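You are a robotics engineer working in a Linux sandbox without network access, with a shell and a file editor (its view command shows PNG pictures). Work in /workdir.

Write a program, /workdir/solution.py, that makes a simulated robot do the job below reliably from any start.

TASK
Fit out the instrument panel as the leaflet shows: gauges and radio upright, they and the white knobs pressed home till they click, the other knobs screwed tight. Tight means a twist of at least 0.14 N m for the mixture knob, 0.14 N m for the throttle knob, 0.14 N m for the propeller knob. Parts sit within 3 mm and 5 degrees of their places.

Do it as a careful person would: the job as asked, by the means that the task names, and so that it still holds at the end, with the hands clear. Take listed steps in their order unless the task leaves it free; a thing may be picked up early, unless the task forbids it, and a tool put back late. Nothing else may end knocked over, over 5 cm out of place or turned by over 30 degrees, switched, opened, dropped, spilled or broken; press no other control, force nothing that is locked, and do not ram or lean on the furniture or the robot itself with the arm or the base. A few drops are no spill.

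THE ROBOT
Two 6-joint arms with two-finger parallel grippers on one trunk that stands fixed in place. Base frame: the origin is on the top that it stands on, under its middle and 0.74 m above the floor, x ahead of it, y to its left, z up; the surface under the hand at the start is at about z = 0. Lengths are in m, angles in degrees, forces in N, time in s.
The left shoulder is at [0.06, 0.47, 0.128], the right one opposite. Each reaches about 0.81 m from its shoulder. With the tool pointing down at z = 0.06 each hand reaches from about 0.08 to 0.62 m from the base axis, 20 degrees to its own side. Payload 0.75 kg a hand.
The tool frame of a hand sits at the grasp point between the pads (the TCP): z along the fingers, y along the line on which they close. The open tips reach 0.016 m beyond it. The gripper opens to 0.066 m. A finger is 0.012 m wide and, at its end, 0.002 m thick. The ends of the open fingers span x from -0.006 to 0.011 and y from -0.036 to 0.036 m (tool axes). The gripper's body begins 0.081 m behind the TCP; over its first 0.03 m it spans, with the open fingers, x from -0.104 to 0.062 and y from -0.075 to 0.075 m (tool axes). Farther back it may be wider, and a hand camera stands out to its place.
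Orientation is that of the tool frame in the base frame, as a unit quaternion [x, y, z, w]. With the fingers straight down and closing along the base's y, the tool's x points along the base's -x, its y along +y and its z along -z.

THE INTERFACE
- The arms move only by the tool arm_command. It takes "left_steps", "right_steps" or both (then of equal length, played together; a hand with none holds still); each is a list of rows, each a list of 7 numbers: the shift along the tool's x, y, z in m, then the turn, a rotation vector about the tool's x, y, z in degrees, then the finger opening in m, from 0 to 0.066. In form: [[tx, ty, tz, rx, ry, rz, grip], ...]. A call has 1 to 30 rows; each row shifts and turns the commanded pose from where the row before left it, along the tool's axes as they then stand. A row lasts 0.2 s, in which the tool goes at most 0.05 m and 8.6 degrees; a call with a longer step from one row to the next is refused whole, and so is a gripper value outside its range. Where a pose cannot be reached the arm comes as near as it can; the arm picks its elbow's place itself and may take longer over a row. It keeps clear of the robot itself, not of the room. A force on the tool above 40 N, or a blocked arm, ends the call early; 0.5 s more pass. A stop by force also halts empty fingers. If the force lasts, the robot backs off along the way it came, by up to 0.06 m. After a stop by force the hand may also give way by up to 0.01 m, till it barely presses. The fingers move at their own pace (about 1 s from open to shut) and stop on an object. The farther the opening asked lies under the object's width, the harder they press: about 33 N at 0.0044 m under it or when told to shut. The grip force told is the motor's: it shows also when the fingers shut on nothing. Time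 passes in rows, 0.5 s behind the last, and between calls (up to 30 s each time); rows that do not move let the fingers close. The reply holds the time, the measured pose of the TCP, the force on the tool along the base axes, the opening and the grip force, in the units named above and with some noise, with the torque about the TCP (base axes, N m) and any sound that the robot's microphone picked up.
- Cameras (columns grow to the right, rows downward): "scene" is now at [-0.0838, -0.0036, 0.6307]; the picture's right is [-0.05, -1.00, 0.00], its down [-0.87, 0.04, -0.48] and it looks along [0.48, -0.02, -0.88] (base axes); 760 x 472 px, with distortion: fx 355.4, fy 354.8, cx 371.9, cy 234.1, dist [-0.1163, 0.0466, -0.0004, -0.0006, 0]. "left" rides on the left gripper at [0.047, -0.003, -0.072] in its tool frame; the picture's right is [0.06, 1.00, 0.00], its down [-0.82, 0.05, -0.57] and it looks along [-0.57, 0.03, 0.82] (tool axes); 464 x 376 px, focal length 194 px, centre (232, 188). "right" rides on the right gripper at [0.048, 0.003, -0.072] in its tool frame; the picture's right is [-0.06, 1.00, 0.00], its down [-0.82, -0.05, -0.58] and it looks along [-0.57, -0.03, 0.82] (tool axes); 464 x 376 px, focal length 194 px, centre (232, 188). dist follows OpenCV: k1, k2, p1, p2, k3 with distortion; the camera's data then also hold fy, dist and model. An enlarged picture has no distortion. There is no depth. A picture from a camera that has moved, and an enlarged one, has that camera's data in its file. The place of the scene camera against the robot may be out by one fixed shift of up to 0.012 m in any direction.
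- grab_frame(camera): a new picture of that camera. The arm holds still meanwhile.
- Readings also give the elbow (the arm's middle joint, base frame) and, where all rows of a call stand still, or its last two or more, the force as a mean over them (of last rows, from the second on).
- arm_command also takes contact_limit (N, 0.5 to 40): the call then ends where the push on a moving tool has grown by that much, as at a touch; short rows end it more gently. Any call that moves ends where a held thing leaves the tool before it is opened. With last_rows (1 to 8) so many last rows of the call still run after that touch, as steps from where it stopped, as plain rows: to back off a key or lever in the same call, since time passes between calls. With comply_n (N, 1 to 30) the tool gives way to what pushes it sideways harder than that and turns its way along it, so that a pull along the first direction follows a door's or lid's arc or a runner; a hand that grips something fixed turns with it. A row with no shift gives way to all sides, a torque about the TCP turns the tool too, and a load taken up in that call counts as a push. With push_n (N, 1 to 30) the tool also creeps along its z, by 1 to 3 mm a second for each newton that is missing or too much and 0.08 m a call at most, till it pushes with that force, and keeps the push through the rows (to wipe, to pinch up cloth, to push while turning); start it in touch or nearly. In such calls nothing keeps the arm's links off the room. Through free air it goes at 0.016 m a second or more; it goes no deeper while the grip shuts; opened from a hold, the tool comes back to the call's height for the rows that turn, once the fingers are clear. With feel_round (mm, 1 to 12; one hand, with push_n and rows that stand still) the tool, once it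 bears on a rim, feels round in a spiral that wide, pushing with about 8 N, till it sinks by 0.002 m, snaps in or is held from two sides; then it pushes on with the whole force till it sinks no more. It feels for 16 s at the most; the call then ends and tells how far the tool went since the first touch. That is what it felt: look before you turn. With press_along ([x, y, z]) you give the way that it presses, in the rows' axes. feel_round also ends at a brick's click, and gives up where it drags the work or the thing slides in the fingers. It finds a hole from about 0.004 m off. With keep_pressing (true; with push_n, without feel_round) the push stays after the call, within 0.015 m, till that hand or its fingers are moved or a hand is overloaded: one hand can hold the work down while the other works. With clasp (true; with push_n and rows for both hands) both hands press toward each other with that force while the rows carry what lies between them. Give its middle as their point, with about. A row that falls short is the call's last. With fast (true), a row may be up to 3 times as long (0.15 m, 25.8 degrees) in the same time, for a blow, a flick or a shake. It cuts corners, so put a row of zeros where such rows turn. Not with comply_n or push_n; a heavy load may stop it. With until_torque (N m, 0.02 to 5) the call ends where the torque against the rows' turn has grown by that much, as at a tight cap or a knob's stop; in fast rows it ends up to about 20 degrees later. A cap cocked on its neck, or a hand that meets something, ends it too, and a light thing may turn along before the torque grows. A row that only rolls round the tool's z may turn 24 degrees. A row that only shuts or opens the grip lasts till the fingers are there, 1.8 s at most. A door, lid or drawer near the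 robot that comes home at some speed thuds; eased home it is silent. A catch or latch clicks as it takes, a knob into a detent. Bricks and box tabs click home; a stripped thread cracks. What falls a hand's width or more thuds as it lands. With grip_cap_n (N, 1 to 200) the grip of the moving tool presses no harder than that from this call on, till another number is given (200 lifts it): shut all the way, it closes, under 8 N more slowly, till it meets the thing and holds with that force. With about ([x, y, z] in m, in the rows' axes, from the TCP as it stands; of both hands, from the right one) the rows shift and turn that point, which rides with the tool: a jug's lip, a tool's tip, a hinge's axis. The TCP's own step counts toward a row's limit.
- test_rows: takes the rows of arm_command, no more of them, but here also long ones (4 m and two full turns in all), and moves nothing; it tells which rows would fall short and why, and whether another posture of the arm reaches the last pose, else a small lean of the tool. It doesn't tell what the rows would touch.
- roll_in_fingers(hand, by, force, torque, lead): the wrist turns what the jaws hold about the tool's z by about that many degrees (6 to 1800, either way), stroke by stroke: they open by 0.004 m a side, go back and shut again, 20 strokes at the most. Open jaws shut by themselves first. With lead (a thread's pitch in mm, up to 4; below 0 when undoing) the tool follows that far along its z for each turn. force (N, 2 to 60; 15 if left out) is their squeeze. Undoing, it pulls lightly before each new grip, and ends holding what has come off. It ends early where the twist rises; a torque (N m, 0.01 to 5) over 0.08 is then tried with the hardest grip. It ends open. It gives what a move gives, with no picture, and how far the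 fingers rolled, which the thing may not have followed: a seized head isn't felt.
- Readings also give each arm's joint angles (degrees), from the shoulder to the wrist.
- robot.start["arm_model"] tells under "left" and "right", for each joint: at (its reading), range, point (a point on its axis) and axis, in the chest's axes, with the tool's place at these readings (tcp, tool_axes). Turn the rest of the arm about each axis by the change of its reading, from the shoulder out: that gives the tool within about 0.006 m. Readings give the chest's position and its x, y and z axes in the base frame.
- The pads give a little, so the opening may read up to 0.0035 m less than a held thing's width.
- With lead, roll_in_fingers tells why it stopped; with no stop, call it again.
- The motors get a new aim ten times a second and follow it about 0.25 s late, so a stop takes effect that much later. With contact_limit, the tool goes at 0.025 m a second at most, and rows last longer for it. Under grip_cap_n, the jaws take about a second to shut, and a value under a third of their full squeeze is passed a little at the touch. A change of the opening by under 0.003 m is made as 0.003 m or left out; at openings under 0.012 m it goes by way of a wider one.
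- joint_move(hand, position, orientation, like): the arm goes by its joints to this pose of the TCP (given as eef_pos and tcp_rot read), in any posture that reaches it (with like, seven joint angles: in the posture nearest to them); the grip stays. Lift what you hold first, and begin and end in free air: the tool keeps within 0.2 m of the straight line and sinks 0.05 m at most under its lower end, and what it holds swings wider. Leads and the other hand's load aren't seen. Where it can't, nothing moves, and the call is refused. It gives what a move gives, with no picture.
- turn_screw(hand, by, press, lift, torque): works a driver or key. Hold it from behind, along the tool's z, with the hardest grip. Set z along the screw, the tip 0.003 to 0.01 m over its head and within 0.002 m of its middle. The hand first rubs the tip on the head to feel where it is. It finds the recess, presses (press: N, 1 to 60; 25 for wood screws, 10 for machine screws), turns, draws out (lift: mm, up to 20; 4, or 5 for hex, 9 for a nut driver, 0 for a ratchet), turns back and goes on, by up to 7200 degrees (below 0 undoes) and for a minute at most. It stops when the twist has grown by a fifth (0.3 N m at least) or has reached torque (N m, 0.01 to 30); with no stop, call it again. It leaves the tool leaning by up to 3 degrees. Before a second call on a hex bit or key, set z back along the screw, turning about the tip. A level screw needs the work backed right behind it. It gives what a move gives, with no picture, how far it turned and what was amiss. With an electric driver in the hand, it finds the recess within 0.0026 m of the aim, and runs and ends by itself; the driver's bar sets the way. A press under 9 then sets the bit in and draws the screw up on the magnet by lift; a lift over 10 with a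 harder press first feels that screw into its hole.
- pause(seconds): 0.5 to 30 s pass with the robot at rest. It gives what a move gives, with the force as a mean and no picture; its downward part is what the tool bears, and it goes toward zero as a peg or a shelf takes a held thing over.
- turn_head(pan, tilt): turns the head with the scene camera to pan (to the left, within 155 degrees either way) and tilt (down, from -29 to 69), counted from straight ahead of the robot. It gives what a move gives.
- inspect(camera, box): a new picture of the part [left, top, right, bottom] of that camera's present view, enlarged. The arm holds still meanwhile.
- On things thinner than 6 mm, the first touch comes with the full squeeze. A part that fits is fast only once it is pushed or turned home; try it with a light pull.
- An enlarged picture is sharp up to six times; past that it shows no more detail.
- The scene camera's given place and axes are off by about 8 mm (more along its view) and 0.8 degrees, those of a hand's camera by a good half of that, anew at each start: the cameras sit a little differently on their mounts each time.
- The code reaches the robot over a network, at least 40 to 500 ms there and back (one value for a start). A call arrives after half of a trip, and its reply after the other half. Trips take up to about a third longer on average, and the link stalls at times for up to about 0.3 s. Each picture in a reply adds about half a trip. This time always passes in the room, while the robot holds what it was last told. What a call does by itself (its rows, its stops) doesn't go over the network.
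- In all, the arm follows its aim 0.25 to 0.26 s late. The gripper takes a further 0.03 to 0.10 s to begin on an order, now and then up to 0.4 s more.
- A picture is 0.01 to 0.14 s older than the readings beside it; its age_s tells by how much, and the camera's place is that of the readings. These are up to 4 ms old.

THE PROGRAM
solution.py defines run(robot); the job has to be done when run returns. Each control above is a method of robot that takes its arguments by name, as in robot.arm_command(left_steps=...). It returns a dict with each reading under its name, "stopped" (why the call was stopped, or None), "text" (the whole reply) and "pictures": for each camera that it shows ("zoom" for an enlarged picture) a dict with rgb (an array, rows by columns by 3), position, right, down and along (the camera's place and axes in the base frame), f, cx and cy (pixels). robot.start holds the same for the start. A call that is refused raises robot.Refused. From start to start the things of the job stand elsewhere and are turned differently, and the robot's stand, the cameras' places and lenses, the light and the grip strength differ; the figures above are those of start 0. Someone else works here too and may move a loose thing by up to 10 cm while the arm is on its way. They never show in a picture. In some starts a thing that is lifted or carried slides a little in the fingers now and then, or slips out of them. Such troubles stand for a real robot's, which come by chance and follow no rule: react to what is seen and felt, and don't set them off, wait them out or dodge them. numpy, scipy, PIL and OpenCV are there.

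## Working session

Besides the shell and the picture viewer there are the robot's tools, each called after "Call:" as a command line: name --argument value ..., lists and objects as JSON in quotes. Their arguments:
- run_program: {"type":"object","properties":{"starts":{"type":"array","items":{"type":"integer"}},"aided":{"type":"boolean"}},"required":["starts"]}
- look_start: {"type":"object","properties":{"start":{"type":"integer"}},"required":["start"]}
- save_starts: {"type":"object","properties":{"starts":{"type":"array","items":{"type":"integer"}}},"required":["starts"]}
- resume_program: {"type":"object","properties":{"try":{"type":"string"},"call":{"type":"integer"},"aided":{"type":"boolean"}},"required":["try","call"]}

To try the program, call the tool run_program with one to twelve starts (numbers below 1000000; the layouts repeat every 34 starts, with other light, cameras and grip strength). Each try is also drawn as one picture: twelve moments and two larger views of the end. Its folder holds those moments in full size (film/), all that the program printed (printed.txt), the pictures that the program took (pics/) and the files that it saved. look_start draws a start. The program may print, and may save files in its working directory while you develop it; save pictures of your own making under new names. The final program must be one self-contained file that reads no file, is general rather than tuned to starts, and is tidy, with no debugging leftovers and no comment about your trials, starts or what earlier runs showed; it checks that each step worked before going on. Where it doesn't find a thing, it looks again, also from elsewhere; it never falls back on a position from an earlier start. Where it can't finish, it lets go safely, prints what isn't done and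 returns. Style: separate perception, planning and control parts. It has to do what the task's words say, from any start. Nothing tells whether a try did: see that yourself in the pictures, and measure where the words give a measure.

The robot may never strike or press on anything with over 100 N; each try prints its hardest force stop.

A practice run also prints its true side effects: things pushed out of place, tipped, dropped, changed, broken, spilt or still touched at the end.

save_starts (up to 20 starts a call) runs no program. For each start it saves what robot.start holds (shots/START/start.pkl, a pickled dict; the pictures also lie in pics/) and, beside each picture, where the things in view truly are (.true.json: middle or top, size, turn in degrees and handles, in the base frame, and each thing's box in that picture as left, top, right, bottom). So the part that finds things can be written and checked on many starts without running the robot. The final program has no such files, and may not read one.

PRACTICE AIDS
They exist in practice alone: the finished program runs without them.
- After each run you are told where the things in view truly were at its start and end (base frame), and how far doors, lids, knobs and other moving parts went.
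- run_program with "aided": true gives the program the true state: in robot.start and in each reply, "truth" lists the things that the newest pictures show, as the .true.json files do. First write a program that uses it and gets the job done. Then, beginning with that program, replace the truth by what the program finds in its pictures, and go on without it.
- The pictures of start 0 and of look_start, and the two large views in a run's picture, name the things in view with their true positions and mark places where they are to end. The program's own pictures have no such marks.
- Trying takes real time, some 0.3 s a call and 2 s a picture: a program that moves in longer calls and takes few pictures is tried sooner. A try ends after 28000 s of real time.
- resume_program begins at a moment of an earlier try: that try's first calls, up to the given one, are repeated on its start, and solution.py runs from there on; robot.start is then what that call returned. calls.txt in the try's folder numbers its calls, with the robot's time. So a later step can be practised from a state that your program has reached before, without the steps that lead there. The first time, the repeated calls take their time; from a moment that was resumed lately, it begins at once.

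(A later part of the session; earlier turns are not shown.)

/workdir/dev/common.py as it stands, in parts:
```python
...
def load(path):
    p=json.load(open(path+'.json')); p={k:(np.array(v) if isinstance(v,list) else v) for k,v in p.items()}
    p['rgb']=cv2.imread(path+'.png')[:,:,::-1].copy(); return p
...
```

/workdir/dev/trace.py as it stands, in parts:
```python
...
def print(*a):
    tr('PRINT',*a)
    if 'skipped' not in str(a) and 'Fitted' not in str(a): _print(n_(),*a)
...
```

```bash
cd /workdir; awk '/PART radio/{f=1} f{print} /PART tuning/{exit}' runs/023_start12/trace.txt | cut -c1-170 | head -130
```

```text
 229 PART radio call 229 t=348 real 411
 229   LEG radio right tilt 40 w 0.006 merit 25 (380 -221 16.3 y-128 l80.3) -> (380 -221 36.0 y90 l0.0) 
 229     pick_up
 230       travel left (270 500 300.0 y0 l0.0) [0.8 -0.9 -0.5 -0.0 0.0 -0.3]
 231       travel right (345 -244 87.1 y-38 l40.3) [0.0 -0.1 -1.8 0.1 0.5 -0.1]
 232       measure radio 19.3/19.7 (382 -221 18.5 y-128 l79.9) moved [1.7 0.1 2.2 0.2 0.3 -0.1]
 234       measure radio 14.9/15.8 (382 -221 18.6 y-128 l80.0) moved [-0.2 -0.4 0.1 -0.1 -0.1 0.0]
 237       settle [0.3 0.4 -0.0 -0.3 0.0 -0.2]
 238       grip 0 -> 0.0048
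 239       measure radio 8.1/9.3 (384 -220 18.7 y-128 l80.5) moved [0.6 0.4 -0.6 -0.3 0.0 -0.0]
 241       measure radio 9.2/9.2 (382 -218 75.8 y-128 l81.9) moved [0.2 0.1 1.1 -0.8 -1.8 0.1]
 241     put_down
 241     carry_over
 243       travel right (370 -181 101.0 y-180 l41.9) [-1.5 1.1 -0.6 0.0 -0.0 -0.1]
 244       measure radio 9.2/9.2 (380 -219 84.3 y90 l0.1) moved [0.9 0.3 -1.1 -0.1 0.0 0.4]
 246       measure radio 9.2/9.2 (380 -220 42.0 y90 l0.2) moved [0.2 0.3 -0.7 -0.0 -0.2 0.0]
 247     let_go
 249       grip 0.02 -> 0.0196
 251   LEG radio right tilt -12 w 0.034 merit 24 (380 -221 36.0 y90 l0.0) -> (197 96 61.0 y-90 l0.0) home
 251     pick_up
 253       travel right (380 -220 106.8 y-90 l12.0) [0.4 -1.3 0.4 0.1 -0.2 -0.0]
 254       measure radio 19.0/19.0 (381 -227 35.6 y90 l0.0) moved [0.7 -6.3 -0.4 -0.0 -0.0 0.3]
 256       measure radio 19.0/19.0 (381 -227 35.8 y90 l0.1) moved [0.3 -0.1 0.2 0.0 -0.1 0.0]
 260       settle [0.7 -0.6 -0.1 0.1 0.3 0.2]
 261       grip 0 -> 0.0329
 262       measure radio 17.3/17.5 (383 -227 35.6 y90 l0.3) moved [0.8 -0.1 -0.2 0.1 -0.0 0.1]
 264       measure radio 17.3/17.5 (382 -228 96.4 y90 l0.2) moved [0.0 -0.0 0.5 -0.0 -0.0 0.0]
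 264     snap_in
 264     carry_over
 265       travel right (197 95 117.6 y91 l11.9) [-2.0 0.1 -2.0 -0.4 -0.1 0.0]
 266       measure radio 16.2/17.5 (195 96 105.5 y-90 l0.2) moved [0.4 0.0 0.5 0.2 0.2 0.1]
 266     line_up
 268       panel [0.0 0.0 0.0 0.0 0.0 0.0]
 269       settle [0.1 0.0 0.2 0.2 0.0 -0.4]
 270       measure radio 16.1/17.5 (197 95 91.2 y-90 l0.3) moved [-0.2 -0.3 -0.0 0.1 0.0 0.2]
 270     enters
 272       measure radio 15.3/17.5 (196 96 83.9 y-90 l0.6) moved [0.0 0.1 0.4 0.1 0.0 0.1]
 272       over home [-0.6 0.4 22.9 0.6 -0.2 0.1]
 273     press_till_click
 274       press 10 [ 6. 25. 22.] (196 93 86.9 y91 l12.3)
 275       press 17 [ 6. 22. 23.] (196 93 86.9 y91 l12.3)
 276       ! None stopped in row 1 (right hand): the force on the tool passed its limit at 40 N 
 276       press 24 [ -4. -14.  -5.] (196 93 86.8 y91 l12.3)
 276     let_go
 277       grip 0.048 -> 0.0481
 279     sits_home
 280       panel [0.0 0.0 0.0 0.0 0.0 0.0]
 281       measure radio 13.2/16.1 (196 91 74.6 y-90 l11.6) moved [-0.5 -4.1 13.6 11.6 0.7 0.0]
 281     press_on_face
 282       travel right (270 -500 300.0 y0 l0.0) [-1.9 -0.5 -0.6 -0.3 0.4 -0.1]
 283       travel left (198 93 107.0 y-60 l0.0) [0.8 0.6 -2.6 -0.0 0.5 0.4]
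 284       panel [0.2 0.2 0.1 -0.0 0.0 -0.0]
 286       settle [-0.1 0.1 -1.0 0.5 0.2 0.0]
 287       ! None stopped in row 6 (left hand): the force on the tool passed its limit at 47 N 
 287     press_till_click
 288       press 17 [ 4. -7. 16.] (197 94 94.4 y-60 l1.2)
 289       press 25 [ 10. -16.  29.] (197 94 94.4 y-60 l1.3)
 290       ! None stopped in row 1 (left hand): the force on the tool passed its limit at 40 N 
 290       press 33 [ 0.  2. -1.] (198 94 94.4 y-60 l1.6)
 291       ! None stopped in row 1 (left hand): the force on the tool passed its limit at 46 N 
 291       press 41 [-1.  1.  1.] (197 94 94.4 y-60 l1.6)
 292       ! None stopped in row 2 (left hand): the force on the tool passed its limit at 47 N 
 292       press 48 [-2.  3.  0.] (198 94 94.4 y-59 l2.1)
 294       grip 0.04 -> 0.04
 295     sits_home
 296       panel [-0.1 0.4 -0.3 0.0 0.0 0.0]
 297       measure radio 16.0/18.7 (197 91 73.9 y-90 l10.4) moved [0.4 -5.1 13.1 10.4 -0.3 -0.1]
 297     press_on_face
 298       travel left (197 93 107.0 y-90 l0.0) [-1.2 0.0 -0.8 0.3 -0.0 0.1]
 299       panel [0.0 0.0 0.0 0.0 0.0 0.0]
 301       settle [0.0 0.4 -1.9 0.3 -0.2 -0.5]
 302       ! None stopped in row 6 (left hand): the force on the tool passed its limit at 46 N 
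 302     press_till_click
 303       press 17 [  6. -11.  14.] (197 93 94.3 y-90 l1.2)
 304       press 25 [  8. -13.  27.] (197 93 94.3 y-90 l1.4)
 305       ! None stopped in row 1 (left hand): the force on the tool passed its limit at 40 N 
 305       press 33 [-2.  3. -0.] (197 93 94.5 y-90 l1.7)
 306       ! None stopped in row 1 (left hand): the force on the tool passed its limit at 43 N 
 306       press 41 [-0.  2.  0.] (197 93 94.4 y-90 l1.7)
 307       ! None stopped in row 2 (left hand): the force on the tool passed its limit at 46 N 
 307       press 48 [-1.  3. -0.] (197 93 94.5 y-90 l2.1)
 309       grip 0.04 -> 0.04
 310     sits_home
 311       panel [0.2 -0.1 -0.1 -0.0 0.0 0.0]
 312       measure radio 15.8/19.0 (197 90 72.8 y-90 l10.3) moved [-0.1 -5.3 11.9 10.4 0.3 0.1]
 312     press_on_face
 313       travel left (199 94 107.0 y-30 l0.0) [-1.0 -0.5 -0.3 0.3 -0.1 -0.1]
 314       panel [0.2 0.3 0.3 0.0 0.0 -0.0]
 315       settle [0.4 0.8 0.8 0.1 0.3 0.1]
 316       ! None stopped in row 6 (left hand): the force on the tool passed its limit at 44 N 
 316     press_till_click
 317       press 17 [  6. -10.  17.] (199 95 94.0 y-30 l1.4)
 318       press 25 [ 10. -19.  27.] (199 95 94.1 y-30 l1.6)
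 319       ! None stopped in row 1 (left hand): the force on the tool passed its limit at 40 N 
 319       press 33 [-0.  0.  0.] (199 95 94.1 y-30 l1.9)
 320       ! None stopped in row 1 (left hand): the force on the tool passed its limit at 42 N 
 320       press 41 [0. 0. 0.] (199 95 94.0 y-29 l2.0)
 321       ! None stopped in row 2 (left hand): the force on the tool passed its limit at 50 N 
 321       press 48 [ 0.  1. -0.] (199 95 93.9 y-29 l2.3)
 323       grip 0.04 -> 0.04
 324     sits_home
 325       panel [0.1 0.3 -0.2 0.0 -0.0 0.0]
 326       measure radio 14.8/14.8 (197 91 75.1 y-90 l11.7) moved [-0.0 -4.6 14.3 11.6 0.2 -0.0]
 326     press_on_face
 327       travel left (195 93 107.0 y-120 l0.0) [-0.6 -0.1 -1.0 -0.1 -0.1 -0.5]
 328       panel [0.0 0.0 0.0 0.0 0.0 0.0]
 330       settle [-0.4 0.2 -0.8 -0.2 0.2 0.5]
 331       ! None stopped in row 6 (left hand): the force on the tool passed its limit at 46 N 
 331     press_till_click
 332       press 17 [  5. -10.  16.] (195 93 94.5 y-119 l1.3)
 333       press 25 [  8. -12.  26.] (195 94 94.4 y-119 l1.6)
 334       ! None stopped in row 1 (left hand): the force on the tool passed its limit at 40 N 
 334       press 33 [-1.  2.  0.] (195 93 94.5 y-119 l1.9)
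 335       ! None stopped in row 1 (left hand): the force on the tool passed its limit at 45 N 
 335       press 41 [-1.  0.  1.] (195 93 94.5 y-119 l1.9)
 336       ! None stopped in row 2 (left hand): the force on the tool passed its limit at 47 N 
 336       press 48 [ 2. -3.  4.] (195 94 94.5 y-119 l2.4)
 338       grip 0.04 -> 0.04
 339     sits_home
 340       panel [-0.0 0.2 0.1 -0.0 0.0 0.0]
 341       measure radio 9.1/18.6 (196 90 70.7 y-89 l7.5) moved [-0.8 -6.0 9.6 7.5 1.2 1.1]
 341     give_up
 343       grip 0.048 -> 0.0481
 345 PRINT Trouble: the radio does not click home
 345 PRINT Not done: the radio: the radio does not click home
 345 PART volume knob call 345 t=528 real 569
 345   LEG volume knob right tilt -12 w 0.0191 merit 28 (121 -216 14.3 y90 l0.0) -> (80 120 14.4 y90 l0.0) 
 345     pick_up
 346       travel left (270 500 300.0 y0 l0.0) [1.4 -0.9 -2.7 0.1 0.5 0.2]
 347       travel right (121 -219 79.2 y90 l12.0) [-0.6 0.5 0.6 -0.0 0.6 -0.0]
```

```bash
cd /workdir; awk '/PART throttle/{f=1} f{print}' runs/023_start3/trace.txt | cut -c1-190 | tail -60
```

```text
 726     screw_on
 726     carry_over
 727       travel right (351 -289 126.5 y119 l0.5) [-1.1 1.0 0.1 0.2 0.2 0.2]
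 728       measure throttle knob 9.4/9.8 (350 -288 121.7 y119 l0.6) moved [0.5 -0.3 -0.3 0.4 -0.2 -0.0]
 728     line_up
 730       panel [-0.5 -0.6 0.0 -0.0 -0.0 -0.0]
 731       settle [-0.0 -0.1 -1.1 -0.2 0.1 -0.2]
 732       measure throttle knob 9.3/9.8 (350 -290 104.6 y119 l0.3) moved [0.3 0.1 -0.4 0.1 0.1 -0.0]
 732     thread_catches
 734       twist 160 -> 159.4 {'until_torque': 0.15} (350 -290 101.9 y-129 l0.7)
 736       measure throttle knob 8.9/9.7 (351 -289 97.9 y-129 l0.1) moved [0.7 0.2 -1.3 -0.1 0.2 0.0]
 736       over home [0.6 0.6 -2.2 -0.1 -0.1 111.6]
 736     run_down
 738       grip 0.0387 -> 0.0384
 739       twist -160 -> -159.3 {} (350 -291 104.3 y-170 l0.3)
 741       settle [-0.4 0.7 0.1 -0.2 -0.3 0.1]
 742       grip 0 -> 0.0262
 743       twist 160 -> 159.3 {'until_torque': 0.12} (350 -289 104.3 y-129 l0.4)
 744       grip 0.0387 -> 0.0381
 745       twist -160 -> -159.2 {} (350 -290 104.4 y-170 l0.2)
 745       settle [0.3 -0.6 0.7 -0.1 -0.1 -0.0]
 746       grip 0 -> 0.0258
 747       twist 160 -> 159.1 {'until_torque': 0.12} (350 -289 104.2 y-129 l0.2)
 748       grip 0.0387 -> 0.0388
 749       twist -160 -> -158.9 {} (350 -290 104.4 y-171 l0.3)
 749       settle [0.3 -0.5 1.6 -0.1 -0.2 0.0]
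 750       grip 0 -> 0.0258
 751       twist 160 -> 159.7 {'until_torque': 0.12} (350 -289 104.0 y-129 l0.3)
 752       grip 0.0387 -> 0.0391
 753       twist -160 -> -159.3 {} (351 -290 104.6 y-170 l0.3)
 753       settle [0.6 -0.6 2.7 -0.1 -0.2 0.0]
 754       grip 0 -> 0.0265
 755       twist 160 -> 159.2 {'until_torque': 0.12} (350 -290 104.0 y-129 l0.3)
 756       grip 0.0387 -> 0.0384
 757       twist -160 -> -159.1 {} (350 -290 104.3 y-171 l0.2)
 757       settle [0.3 -0.2 3.3 0.0 -0.2 -0.0]
 758       grip 0 -> 0.0265
 759       twist 160 -> 159.3 {'until_torque': 0.12} (350 -289 104.1 y-129 l0.3)
 760       grip 0.0387 -> 0.0388
 761       twist -160 -> -159.1 {} (351 -290 104.6 y-170 l0.4)
 763       settle [-0.4 0.6 -0.9 0.3 -0.7 0.0]
 764       grip 0 -> 0.0269
 765       twist 160 -> 158.7 {'until_torque': 0.12} (350 -290 97.8 y-128 l0.9)
 766       grip 0.0387 -> 0.0388
 767       twist -160 -> -158.8 {} (348 -292 96.3 y-171 l0.7)
 769       settle [1.1 1.2 2.2 0.4 -1.0 0.0]
 770       grip 0 -> 0.0265
 771       ! None stopped in row 7 (right hand): the held thing left the tool
 771       twist 160 -> -17.4 {'until_torque': 0.12} (349 -305 101.0 y47 l2.3)
 772       grip 0.0387 -> 0.0381
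 773       twist -17 -> -17.7 {} (355 -316 101.6 y47 l3.3)
 774       ! None stopped in row 8 (right hand): the force on the tool passed its limit at 41 N 
 775       settle [1.5 -23.7 4.0 -6.2 -3.4 0.1]
 776       grip 0 -> 0.0
 776     give_up
 778       grip 0.0417 -> 0.0418
 780 PRINT Trouble: the fingers do not hold the throttle knob
 780 PRINT Not done: the throttle knob: the fingers do not hold the throttle knob
 781       travel right (270 -500 300.0 y0 l0.0) [0.8 0.1 -0.3 0.2 0.2 -0.0]
 781 END t=1163 real 1176
```

```bash
cd /workdir; python3 - <<'E'
import pickle,numpy as np
np.set_printoptions(precision=2,suppress=True,linewidth=200)
L=pickle.load(open('runs/023_start3/log.pkl','rb')); M={m['call']:m for m in pickle.load(open('runs/023_start3/moves.pkl','rb'))}
for i in range(759,778):
    n,kw,r=L[i]
    rows=np.array(kw.get('right_steps',[[0]*7]))
    print(i,n,len(rows),'sum',(rows[:,:3].sum(0)*1000),rows[:,3:6].sum(0),'|',np.array(r['right_eef_pos'])*1000,np.array(r['right_joint angles']),r['right_wrist_force'],r['right_grip_width'], 'aim' if i in M else '',M[i]['aim']-M[i]['q'] if i in M else '')
E
```

```text
759 arm_command 14 sum [0. 0. 0.] [  0.   0. 320.] | [ 362.  -274.   107.8] [ 30.3   5.    0.  107.5   5.3  68.4 159.1] [0.2, 1.9, -0.4] 0.0265  
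760 arm_command 2 sum [0. 0. 0.] [0. 0. 0.] | [ 362.1 -274.2  107.8] [ 30.3   5.    0.  107.5   5.2  68.4 159.8] [1.4, 1.4, -2.7] 0.0388  
761 arm_command 14 sum [0. 0. 0.] [   0.    0. -320.] | [ 362.6 -274.5  108.3] [  30.3    5.     0.   107.4    5.    68.5 -159.3] [5.9, 3.7, 2.7] 0.0388  
762 arm_command 3 sum [-2.98 -0.24  7.58] [-0.01  0.12 -0.21] | [ 361.5 -273.9  104.8] [  30.5    5.     0.   108.2    4.9   67.5 -159.7] [5.7, 2.9, 4.6] 0.0388 aim [ 0.1  -0.88  0.54  0.03 -0.73 -0.26]
763 arm_command 2 sum [1.   2.07 0.86] [0.05 0.16 1.3 ] | [ 361.5 -273.8  102.9] [  30.5    5.     0.   108.5    5.    66.9 -159.1] [5.6, 3.6, 3.8] 0.0388 aim [-0.2  -0.83  0.29 -0.11 -0.34  0.03]
764 arm_command 2 sum [0. 0. 0.] [0. 0. 0.] | [ 361.8 -274.6  101.9] [  30.4    5.     0.   108.7    5.    66.6 -159.3] [1.0, 2.4, 1.1] 0.0269  
765 arm_command 14 sum [0. 0. 0.] [  0.     0.   319.06] | [ 361.7 -274.6  101.4] [ 30.5   5.    0.  108.8   4.9  66.4 158.7] [5.9, 2.7, 2.7] 0.0269  
766 arm_command 2 sum [0. 0. 0.] [0. 0. 0.] | [ 361.3 -274.5  101.1] [ 30.5   5.    0.  108.9   5.   66.4 159.8] [6.1, 4.1, 2.0] 0.0388  
767 arm_command 14 sum [0. 0. 0.] [   0.    0. -320.] | [ 360.4 -276.3   99.9] [  30.3    5.     0.   109.1    4.8   66.5 -158.9] [2.2, 0.2, -0.4] 0.0388  
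768 arm_command 2 sum [ 2.79 -4.24 -5.66] [ 0.21  0.44 -0.47] | [ 361.8 -273.8  103. ] [  30.5    5.     0.   108.5    5.    66.8 -160. ] [-4.7, -4.3, -5.9] 0.0388 aim [ 0.11 -0.86 -0.86  0.06  0.33 -0.12]
769 arm_command 2 sum [ 0.91  2.02 -0.18] [0.   0.03 1.75] | [ 363.  -273.3  105. ] [  30.5    5.     0.   108.1    4.9   67.1 -158.8] [-7.5, -3.6, -5.4] 0.0388 aim [-0.18 -0.81 -0.51  0.01  0.13  0.18]
770 arm_command 2 sum [0. 0. 0.] [0. 0. 0.] | [ 363.1 -273.9  105.2] [  30.4    5.     0.   108.1    4.8   67.2 -158.6] [-5.3, -1.8, -0.7] 0.0265  
771 arm_command 14 sum [0. 0. 0.] [  0.    0.  318.6] | [ 360.7 -289.7  104.4] [ 29.1   4.9   0.  108.4   3.5  69.7 -17.4] [2.6, 2.2, -0.6] 0.0  
772 arm_command 2 sum [0. 0. 0.] [0. 0. 0.] | [ 366.4 -300.   104.7] [ 28.    4.8   0.  108.3   2.   69.8 -17.6] [6.2, -8.0, 2.0] 0.0381  
773 arm_command 1 sum [0. 0. 0.] [0. 0. 0.] | [ 366.3 -299.9  104.6] [ 28.    4.8   0.  108.3   2.   69.8 -17.6] [5.4, -7.8, 2.7] 0.0381  
774 arm_command 8 sum [-13.71  23.81   4.44] [ 0.62 -2.47 -0.11] | [ 365.8 -300.   104.4] [ 29.2   4.4   0.  108.9  -0.3  69.1 -15.7] [3.2, 2.2, 0.4] 0.0388 aim [ 5.41  0.53 -0.26  5.2  -5.25  2.36]
775 arm_command 8 sum [-13.18  21.3    2.86] [ 0.68 -2.49  0.48] | [ 362.5 -298.8  104.5] [ 30.8   3.7   0.  109.8  -2.5  68.3 -13.2] [2.2, -22.0, 19.0] 0.0371 aim [ 2.26  0.86 -0.48  2.16 -2.23  1.65]
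776 arm_command 2 sum [0. 0. 0.] [0. 0. 0.] | [ 349.  -285.7  102.8] [ 32.7   3.4   0.  110.5  -0.4  68.6 -12.2] [-18.2, -15.0, 16.1] 0.0  
777 arm_command 1 sum [14.21  0.75 -1.46] [-0.29  2.49 -0.49] | [ 349.1 -286.1  102.8] [ 32.7   3.4   0.  110.5  -0.5  68.6 -12. ] [6.6, 2.6, 3.8] 0.0 aim [ 0.19  0.14 -0.16 -0.15  0.01  0.08]
```

```bash
cd /workdir; ls runs/023_start5; tail -30 runs/023_start5/printed.txt | cut -c1-400; python3 - <<'E'
import pickle,numpy as np,glob
np.set_printoptions(precision=2,suppress=True,linewidth=200)
for d in ['023_start5','023_start9']:
    L=pickle.load(open(f'runs/{d}/log.pkl','rb'))
    print(d)
    for i,(n,kw,r) in enumerate(L):
        if kw.get('until_torque')==0.3 or (kw.get('until_torque')==0.12 and r.get('stopped')):
            h='left' if 'left_steps' in kw else 'right'
            tq=r[h+'_wrist_torque']
            print(i,kw['until_torque'],'j',r[h+'_joint angles'][6],'tq',tq,'gf',r[h+'_grasp_force'],str(r.get('stopped'))[:90], [(t['name'][:4],t['yaw'],t['centre'][2]) for t in r.get('truth',[]) if 'knob' in t['name'] and t['centre'][2]>0.08])
E
```

```text
calls.txt
film
film.png
log.pkl
moves.pkl
pics
printed.txt
sights.pkl
solution.py
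states.pkl
trace.txt
51 Trouble: the fingers do not hold the airspeed gauge
97 Trouble: the fingers do not hold the airspeed gauge
023_start5
515 0.12 j 157.3 tq [0.0, -0.07, -0.23] gf 16.1 stopped in row 14 (right hand): the torque grew by the amount asked; the commanded pose is [('mixt', 67.0, 0.084)]
519 0.3 j 122.2 tq [0.18, -0.01, 0.0] gf 32.3 stopped in row 13 (right hand): the torque grew by the amount asked; the commanded pose is [('mixt', 64.0, 0.084)]
577 0.12 j -122.8 tq [-0.37, 0.13, -0.26] gf 13.3 stopped in row 3 (right hand): the torque grew by the amount asked; the commanded pose is  [('mixt', 64.0, 0.084), ('prop', -97.0, 0.084)]
582 0.3 j -122.9 tq [0.25, -0.21, 0.02] gf 33.2 stopped in row 7 (right hand): the torque grew by the amount asked; the commanded pose is  [('mixt', 64.0, 0.084), ('prop', -98.0, 0.084)]
624 0.12 j 155.8 tq [-0.26, 0.31, 0.02] gf 22.9 stopped in row 14 (right hand): the held thing left the tool; the commanded pose is now th [('mixt', 64.0, 0.084), ('thro', 57.0, 0.086), ('prop', -98.0, 0.084)]
629 0.3 j 133.2 tq [-0.4, -0.14, 0.08] gf 33.3 None [('mixt', 64.0, 0.084), ('thro', 40.0, 0.086), ('prop', -98.0, 0.084)]
642 0.12 j 144.9 tq [0.26, -0.29, -0.16] gf 14.5 stopped in row 14 (right hand): the torque grew by the amount asked; the commanded pose is [('mixt', 64.0, 0.084), ('thro', -175.0, 0.084), ('prop', -98.0, 0.084)]
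646 0.3 j 129.9 tq [-0.34, 0.53, 0.31] gf 33.3 None [('mixt', 64.0, 0.084), ('thro', 174.0, 0.084), ('prop', -98.0, 0.084)]
652 0.12 j -153.9 tq [-0.25, 0.17, -0.32] gf 12.0 stopped in row 2 (right hand): the torque grew by the amount asked; the commanded pose is  [('mixt', 64.0, 0.084), ('thro', 175.0, 0.084), ('prop', -98.0, 0.084)]
658 0.3 j -152.5 tq [0.15, 0.02, 0.04] gf 33.2 stopped in row 11 (right hand): the torque grew by the amount asked; the commanded pose is [('mixt', 64.0, 0.084), ('thro', 172.0, 0.084), ('prop', -98.0, 0.084)]
023_start9
502 0.12 j 156.8 tq [-0.34, 0.13, -0.05] gf 13.7 stopped in row 14 (right hand): the torque grew by the amount asked; the commanded pose is [('mixt', -90.0, 0.084)]
506 0.3 j 120.0 tq [-0.36, 0.22, 0.03] gf 33.1 stopped in row 5 (right hand): the torque grew by the amount asked; the commanded pose is  [('mixt', -90.0, 0.084)]
576 0.12 j 150.9 tq [0.08, -0.12, -0.15] gf 13.6 stopped in row 14 (right hand): the torque grew by the amount asked; the commanded pose is [('mixt', -90.0, 0.084), ('prop', -19.0, 0.084)]
580 0.3 j 118.4 tq [0.0, -0.18, -0.01] gf 33.2 stopped in row 5 (right hand): the torque grew by the amount asked; the commanded pose is  [('mixt', -90.0, 0.084), ('prop', -19.0, 0.084)]
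650 0.12 j -148.6 tq [0.25, -0.4, -0.08] gf 14.0 stopped in row 3 (right hand): the torque grew by the amount asked; the commanded pose is  [('mixt', -90.0, 0.084), ('thro', 51.0, 0.084), ('prop', -19.0, 0.084)]
656 0.3 j -149.0 tq [-0.2, 0.26, 0.07] gf 33.0 stopped in row 5 (right hand): the torque grew by the amount asked; the commanded pose is  [('mixt', -90.0, 0.084), ('thro', 51.0, 0.084), ('prop', -19.0, 0.084)]
```

```bash
cd /workdir; python3 - <<'E'
import pickle,numpy as np,glob
np.set_printoptions(precision=2,suppress=True,linewidth=200)
for d in ['023_start1','023_start19','023_start22','023_start26']:
    L=pickle.load(open(f'runs/{d}/log.pkl','rb'))
    idx=[i for i,(n,kw,r) in enumerate(L) if kw.get('until_torque')==0.3]
    print(d,idx)
    if d!='023_start1' and len(idx)<8: continue
    # find a run of repeats
    for a,b in zip(idx,idx[2:]):
        if b-a<30:
            for i in range(a-5,b+3):
                n,kw,r=L[i]; h='left' if 'left_steps' in kw else 'right'
                if n!='arm_command': continue
                rows=np.array(kw[h+'_steps'])
                print(i,kw.get('until_torque'),kw.get('grip_cap_n'),'rz %.0f'%rows[:,5].sum(),'j',r[h+'_joint angles'][6],'tq',r[h+'_wrist_torque'][2],'gf',r[h+'_grasp_force'],r[h+'_grip_width'],str(r.get('stopped'))[:17], [(t['name'][:4],t['yaw']) for t in r.get('truth',[]) if 'knob' in t['name'] and t['centre'][2]>0.08][-3:])
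            break
E
```

```text
023_start1 [494, 591, 658]
023_start19 [594, 672, 681, 691, 699, 707, 715, 723, 731, 802]
667 None 15 rz 0 j -159.4 tq 0.04 gf 12.3 0.0266 None [('mixt', 111.0), ('prop', 142.0)]
668 0.12 None rz 319 j -152.2 tq -0.17 gf 11.7 0.0262 stopped in row 2  [('mixt', 111.0), ('prop', 151.0)]
669 None None rz 0 j -153.7 tq 0.02 gf 0.1 0.0381 None [('mixt', 111.0), ('prop', 151.0)]
670 None None rz 0 j -153.7 tq 0.03 gf 0.0 0.0381 None [('mixt', 111.0), ('prop', 151.0)]
671 None 200 rz 0 j -153.9 tq 0.03 gf 32.7 0.0262 None [('mixt', 111.0), ('prop', 151.0)]
672 0.3 None rz 13 j -142.0 tq 0.18 gf 33.8 0.0255 None [('mixt', 111.0), ('prop', 143.0)]
673 None None rz 0 j -141.3 tq 0.02 gf 0.1 0.0388 None [('mixt', 111.0), ('prop', 143.0)]
674 None None rz -20 j -160.8 tq -0.01 gf 0.2 0.0388 None [('mixt', 111.0), ('prop', 143.0)]
675 None 15 rz 0 j -161.6 tq 0.01 gf 12.4 0.0266 None [('mixt', 111.0), ('prop', 143.0)]
676 0.12 None rz 320 j -156.0 tq -0.07 gf 12.7 0.0266 stopped in row 2  [('mixt', 111.0), ('prop', 152.0)]
677 None None rz 0 j -157.9 tq 0.02 gf 0.1 0.0385 None [('mixt', 111.0), ('prop', 153.0)]
678 None None rz 0 j -157.9 tq 0.03 gf 0.1 0.0385 None [('mixt', 111.0), ('prop', 153.0)]
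679 None None rz -0 j -157.9 tq 0.02 gf 0.1 0.0385 None [('mixt', 111.0), ('prop', 153.0)]
680 None 200 rz 0 j -157.9 tq -0.04 gf 32.6 0.0262 None [('mixt', 111.0), ('prop', 153.0)]
681 0.3 None rz 12 j -146.7 tq 0.33 gf 33.4 0.0262 None [('mixt', 111.0), ('prop', 143.0)]
682 None None rz 0 j -145.5 tq 0.02 gf 0.0 0.0381 None [('mixt', 111.0), ('prop', 143.0)]
683 None None rz -16 j -160.9 tq -0.06 gf 0.0 0.0381 None [('mixt', 111.0), ('prop', 143.0)]
684 None None rz 0 j -161.9 tq -0.02 gf 0.0 0.0381 None [('mixt', 111.0), ('prop', 143.0)]
685 None None rz 0 j -161.2 tq 0.04 gf 0.0 0.0381 None [('mixt', 111.0), ('prop', 143.0)]
686 None 15 rz 0 j -161.2 tq -0.03 gf 12.1 0.0266 None [('mixt', 111.0), ('prop', 143.0)]
687 0.12 None rz 319 j -153.7 tq -0.16 gf 13.4 0.0269 stopped in row 2  [('mixt', 111.0), ('prop', 149.0)]
688 None None rz 0 j -155.0 tq -0.04 gf 0.0 0.0388 None [('mixt', 111.0), ('prop', 149.0)]
689 None None rz 0 j -155.0 tq 0.0 gf 0.0 0.0388 None [('mixt', 111.0), ('prop', 149.0)]
690 None 200 rz 0 j -154.7 tq 0.03 gf 33.3 0.0262 None [('mixt', 111.0), ('prop', 149.0)]
691 0.3 None rz 13 j -143.2 tq 0.29 gf 33.7 0.0262 None [('mixt', 111.0), ('prop', 138.0)]
692 None None rz 0 j -142.0 tq 0.04 gf 0.1 0.0385 None [('mixt', 111.0), ('prop', 138.0)]
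693 None None rz -19 j -160.4 tq 0.0 gf 0.0 0.0385 None [('mixt', 111.0), ('prop', 138.0)]
023_start22 [453, 509, 560, 568]
023_start26 [1495, 1568, 1576, 1584, 1656]
```

```bash
cd /workdir; python3 - <<'E'
import pickle
L=pickle.load(open('runs/023_start5/log.pkl','rb'))
seen={}
for n,kw,r in L:
    for t in r.get('truth',[]) or []: seen.setdefault(t['name'],[t,t])[1]=t
for k,(a,b) in seen.items():
    if 'knob' in k or 'radio' in k or 'climb' in k: print(k,{x:a[x] for x in a if x not in('name','box','boxes')},'->',b['centre'])
print(list(seen))
E
awk '/PART radio/{f=1} f{print} /PART volume/{exit}' runs/023_start19/trace.txt | cut -c1-150 | head -60
```

```text
climb gauge {'centre': [0.594, 0.328, 0.015], 'size': [0.054, 0.054, 0.03], 'yaw': -17.0, 'tilt': 0, 'foot_top_z': [0.0, 0.03]} -> [0.288, 0.016, 0.048]
radio module {'centre': [0.163, -0.246, 0.016], 'size': [0.11, 0.034, 0.046], 'yaw': -129.0, 'tilt': 80, 'foot_top_z': [-0.004, 0.037]} -> [0.212, 0.092, 0.049]
radio knob {'centre': [0.083, -0.332, 0.007], 'size': [0.019, 0.018, 0.014], 'yaw': -118.0, 'tilt': 0, 'foot_top_z': [0.0, 0.015]} -> [0.212, 0.052, 0.07]
mixture knob {'centre': [0.327, -0.359, 0.01], 'size': [0.028, 0.027, 0.02], 'yaw': -57.0, 'tilt': 0, 'foot_top_z': [0.0, 0.02]} -> [0.224, -0.072, 0.084]
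throttle knob {'centre': [0.258, -0.332, 0.01], 'size': [0.028, 0.027, 0.02], 'yaw': 53.0, 'tilt': 0, 'foot_top_z': [0.0, 0.02]} -> [0.364, -0.072, 0.084]
propeller knob {'centre': [0.491, -0.146, 0.01], 'size': [0.028, 0.027, 0.02], 'yaw': -167.0, 'tilt': 0, 'foot_top_z': [0.0, 0.02]} -> [0.294, -0.072, 0.084]
['airspeed gauge', 'horizon gauge', 'altitude gauge', 'turn gauge', 'heading gauge', 'climb gauge', 'radio module', 'radio knob', 'mixture knob', 'throttle knob', 'propeller knob', 'leaflet', 'mug', 'magnifying glass']
 332 PART radio call 332 t=437 real 534
 332   LEG radio right tilt -12 w 0.036 merit 11 (460 -162 17.9 y101 l80.5) -> (80 -120 18.2 y30 l80.5) 
 332     pick_up
 333       travel right (440 -165 93.0 y-81 l15.4) [1.2 -0.1 -1.9 0.2 -0.1 -0.2]
 334       measure radio 9.5/13.2 (461 -162 16.5 y101 l80.5) moved [1.3 -0.6 -1.4 0.1 0.0 0.1]
 336       measure radio 7.8/13.1 (461 -162 16.4 y101 l80.5) moved [-0.2 0.1 -0.1 0.0 -0.0 -0.1]
 338       ! None stopped in row 6 (right hand): the force on the tool passed its limit at 40 N 
 340       ! None stopped in row 6 (right hand): the force on the tool passed its limit at 40 N 
 340       settle [10.7 -1.8 18.9 5.3 -7.4 -1.3]
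 342       ! None stopped in row 7 (right hand): the force on the tool passed its limit at 40 N 
 343       settle [11.1 -2.4 21.0 10.5 -12.4 -0.6]
 343     give_up
 345       grip 0.05 -> 0.0497
 347 PRINT Trouble: the fingers do not get round the radio
 347   LEG radio right tilt 12 w 0.036 merit 13 (461 -162 16.4 y101 l80.5) -> (80 -120 18.2 y60 l80.5) 
 347     pick_up
 348       travel right (442 -172 90.2 y-77 l15.2) [0.2 -1.9 -4.5 -0.5 0.1 0.0]
 349       measure radio 10.3/14.0 (463 -161 17.3 y101 l80.5) moved [1.5 1.5 0.9 0.0 -0.0 0.0]
 351       measure radio 8.8/14.1 (463 -161 17.2 y101 l80.4) moved [0.2 -0.1 -0.1 0.0 -0.0 -0.1]
 354       ! None stopped in row 3 (right hand): the force on the tool passed its limit at 40 N 
 355       settle [6.9 1.8 14.1 3.8 -5.6 -1.1]
 357       ! None stopped in row 5 (right hand): the force on the tool passed its limit at 40 N 
 358       settle [7.8 1.3 18.3 7.2 -12.7 -1.2]
 358     give_up
 360       grip 0.05 -> 0.0493
 362 PRINT Trouble: the fingers do not get round the radio
 362   LEG radio right tilt -12 w 0.036 merit 13 (463 -161 17.2 y101 l80.4) -> (80 -120 18.2 y60 l80.5) 
 362     pick_up
 363       travel right (443 -165 92.3 y103 l15.2) [-1.0 0.6 -5.1 -0.5 0.2 -0.3]
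 364       measure radio 9.1/13.1 (470 -158 16.9 y100 l80.4) moved [7.0 2.8 -0.3 0.2 0.0 -0.7]
 366       measure radio 8.8/13.5 (470 -158 16.7 y100 l80.4) moved [0.2 -0.4 -0.2 0.1 -0.0 -0.0]
 370       settle [4.2 -2.0 2.3 0.7 -1.2 -1.0]
 372       ! None stopped in row 3 (right hand): the force on the tool passed its limit at 40 N 
 373       settle [5.4 -1.6 3.5 1.2 -1.8 -1.0]
 373     give_up
 375       grip 0.05 -> 0.049
 377 PRINT Trouble: the fingers do not get round the radio
 377   LEG radio right tilt -12 w 0.036 merit 11 (470 -158 16.7 y100 l80.4) -> (80 -120 18.2 y60 l80.5) 
 377     pick_up
 378       travel right (450 -162 91.7 y102 l15.4) [-1.4 -0.8 -3.1 -0.4 0.6 -0.2]
 379       measure radio 9.5/13.1 (471 -158 16.8 y100 l80.4) moved [1.2 0.2 0.1 0.1 -0.0 -0.1]
 381       measure radio 9.9/13.5 (471 -158 16.9 y100 l80.4) moved [-0.0 -0.2 0.0 -0.0 -0.0 0.0]
 385       settle [2.7 -1.6 1.2 0.5 -0.4 -1.1]
 386       grip 0 -> 0.035
 387       measure radio 7.6/12.4 (469 -158 17.2 y101 l80.0) moved [2.8 -0.9 2.1 0.5 -1.1 -1.3]
 389       measure radio 7.4/12.3 (468 -158 64.7 y101 l82.7) moved [1.8 0.7 -5.5 -0.8 1.8 -0.1]
 389     put_down
 389     carry_over
 390       travel right (59 -110 87.0 y63 l16.5) [-3.0 -1.4 -3.0 -0.4 0.2 -0.0]
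 391       measure radio 9.5/12.4 (77 -117 68.6 y60 l79.6) moved [0.1 4.6 3.4 -0.8 -0.5 0.2]
 393       measure radio 9.8/12.4 (80 -121 23.1 y60 l79.3) moved [0.4 -0.1 -0.1 -0.3 -0.6 -0.2]
 394     let_go
 396       grip 0.05 -> 0.05
 398   LEG radio right tilt 48 w 0.006 merit 23 (80 -120 18.2 y60 l80.5) -> (120 -120 36.0 y90 l0.0) 
 398     pick_up
 399       travel right (70 -160 90.2 y150 l32.5) [0.9 -1.0 -2.8 -0.4 -0.5 -0.3]
 400       measure radio 13.6/20.1 (77 -124 16.1 y60 l80.3) moved [-3.0 -3.6 -2.1 -0.1 -0.2 0.5]
 402       measure radio 10.0/13.9 (77 -124 16.4 y60 l80.2) moved [-0.2 0.1 0.3 0.0 -0.1 -0.1]
 406       settle [-0.5 -0.5 -0.5 -0.2 0.7 0.1]
 407       grip 0 -> 0.0046
```

```bash
cd /workdir; python3 - <<'E'
import pickle
L=pickle.load(open('runs/023_start19/log.pkl','rb'))
for i in (0,333,334,336,349,351,364,366,379,381):
    for t in L[i][2].get('truth',[]) or []:
        if t['name']=='radio module': print(i,t['centre'],t['yaw'],t['tilt'])
E
cat dev/rl.py | head -40; python3 dev/rl.py 023_start19 334-351
```

```text
0 [0.449, -0.158, 0.016] 102.0 80
333 [0.449, -0.158, 0.016] 102.0 80
334 [0.449, -0.158, 0.016] 102.0 80
336 [0.449, -0.158, 0.016] 102.0 80
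349 [0.451, -0.158, 0.016] 102.0 80
351 [0.451, -0.158, 0.016] 102.0 80
364 [0.458, -0.155, 0.016] 102.0 80
366 [0.458, -0.155, 0.016] 102.0 80
379 [0.459, -0.155, 0.016] 102.0 80
381 [0.459, -0.155, 0.016] 102.0 80
# run loader: R=Run('010_start0'); R.pic(call) -> picture dict ; R.sight(call)
from common import load,mont,pickle,glob,os,sys
from lib import *
np.set_printoptions(precision=4,suppress=True,linewidth=180)
def mm(T): v=six(T); return np.r_[v[:3]*1000,np.degrees(v[3:])].round(2)
def ex(text): return [l for l in text.split('\n') if not l.startswith(('left_','right_','chest','head pan','left joints','right joints'))]
class Run:
    def __init__(s,name):
        s.dir=glob.glob(f'/workdir/runs/{name}*')[0]; s.L=pickle.load(open(s.dir+'/log.pkl','rb'))
        fs=[f[:-4] for f in sorted(glob.glob(s.dir+'/pics/*.png'),key=lambda f:int(os.path.basename(f).split('_')[0]))]
        calls=[i for i,(n,k,d) in enumerate(s.L) if i and d['pictures']]; fs=fs[len(fs)-len(calls):]
        s.files=dict(zip(calls,fs)); s.S={d['call']:d for d in pickle.load(open(s.dir+'/sights.pkl','rb'))}
    def pic(s,c): return load(s.files[c])
    def img(s,c): return cv2.imread(s.files[c]+'.png')
    def sight(s,c,mask=True):
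        d=s.S[c]; return Sight(s.pic(c),d['frame'],[placed(d['tool'],p) for p in Hand.fingers(d['opening'])] if mask and 'tool' in d else None)
    def show(s,calls,cols=4,scale=1,path='/workdir/tmp/m.png'):
        ims=[]
        for c in calls:
            c=min(s.files,key=lambda k:abs(k-c)); i=s.img(c)
            if i.shape[1]>500: i=cv2.resize(i,(604,376),interpolation=cv2.INTER_AREA)[:,70:534].copy()
            cv2.putText(i,str(c),(4,18),0,0.6,(255,0,255),2); ims.append(i)
        mont(ims,cols,path,scale)
def draw(sight,solids,crop=None,size=300,col=(0,255,0),img=None):
    im=np.ascontiguousarray(sight.rgb[...,::-1].astype(np.uint8)) if img is None else img
    im=(im*(0.7+0.3*sight.clear[...,None])).astype(np.uint8)
    px=sight.project(np.concatenate([s.corners() for s in solids]) if crop is None else crop); c=(px.min(0)+px.max(0))/2; r=(px.max(0)-px.min(0)).max()*0.7; k=size/2/r
    M=np.array([[k,0,size/2-k*c[0]],[0,k,size/2-k*c[1]]]); im=cv2.warpAffine(im,M,(size,size),flags=cv2.INTER_CUBIC)
    for s in solids:
        p=sight.project(s.corners())@M[:,:2].T+M[:,2]; cv2.polylines(im,[cv2.convexHull((p*16).astype(np.int32))],True,col,1,cv2.LINE_AA,4)
    return im
if __name__=='__main__':
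    R=Run(sys.argv[1]); a=sys.argv[2:]
    if len(a)==1 and '-' in a[0]: lo,hi=map(int,a[0].split('-')); calls=[c for c in R.files if lo<=c<=hi]
    else: calls=list(map(int,a))
    n=len(calls); R.show(calls,min(n,4 if n<=12 else 6),0.85 if n<=8 else 0.7 if n<=12 else 0.55)
```

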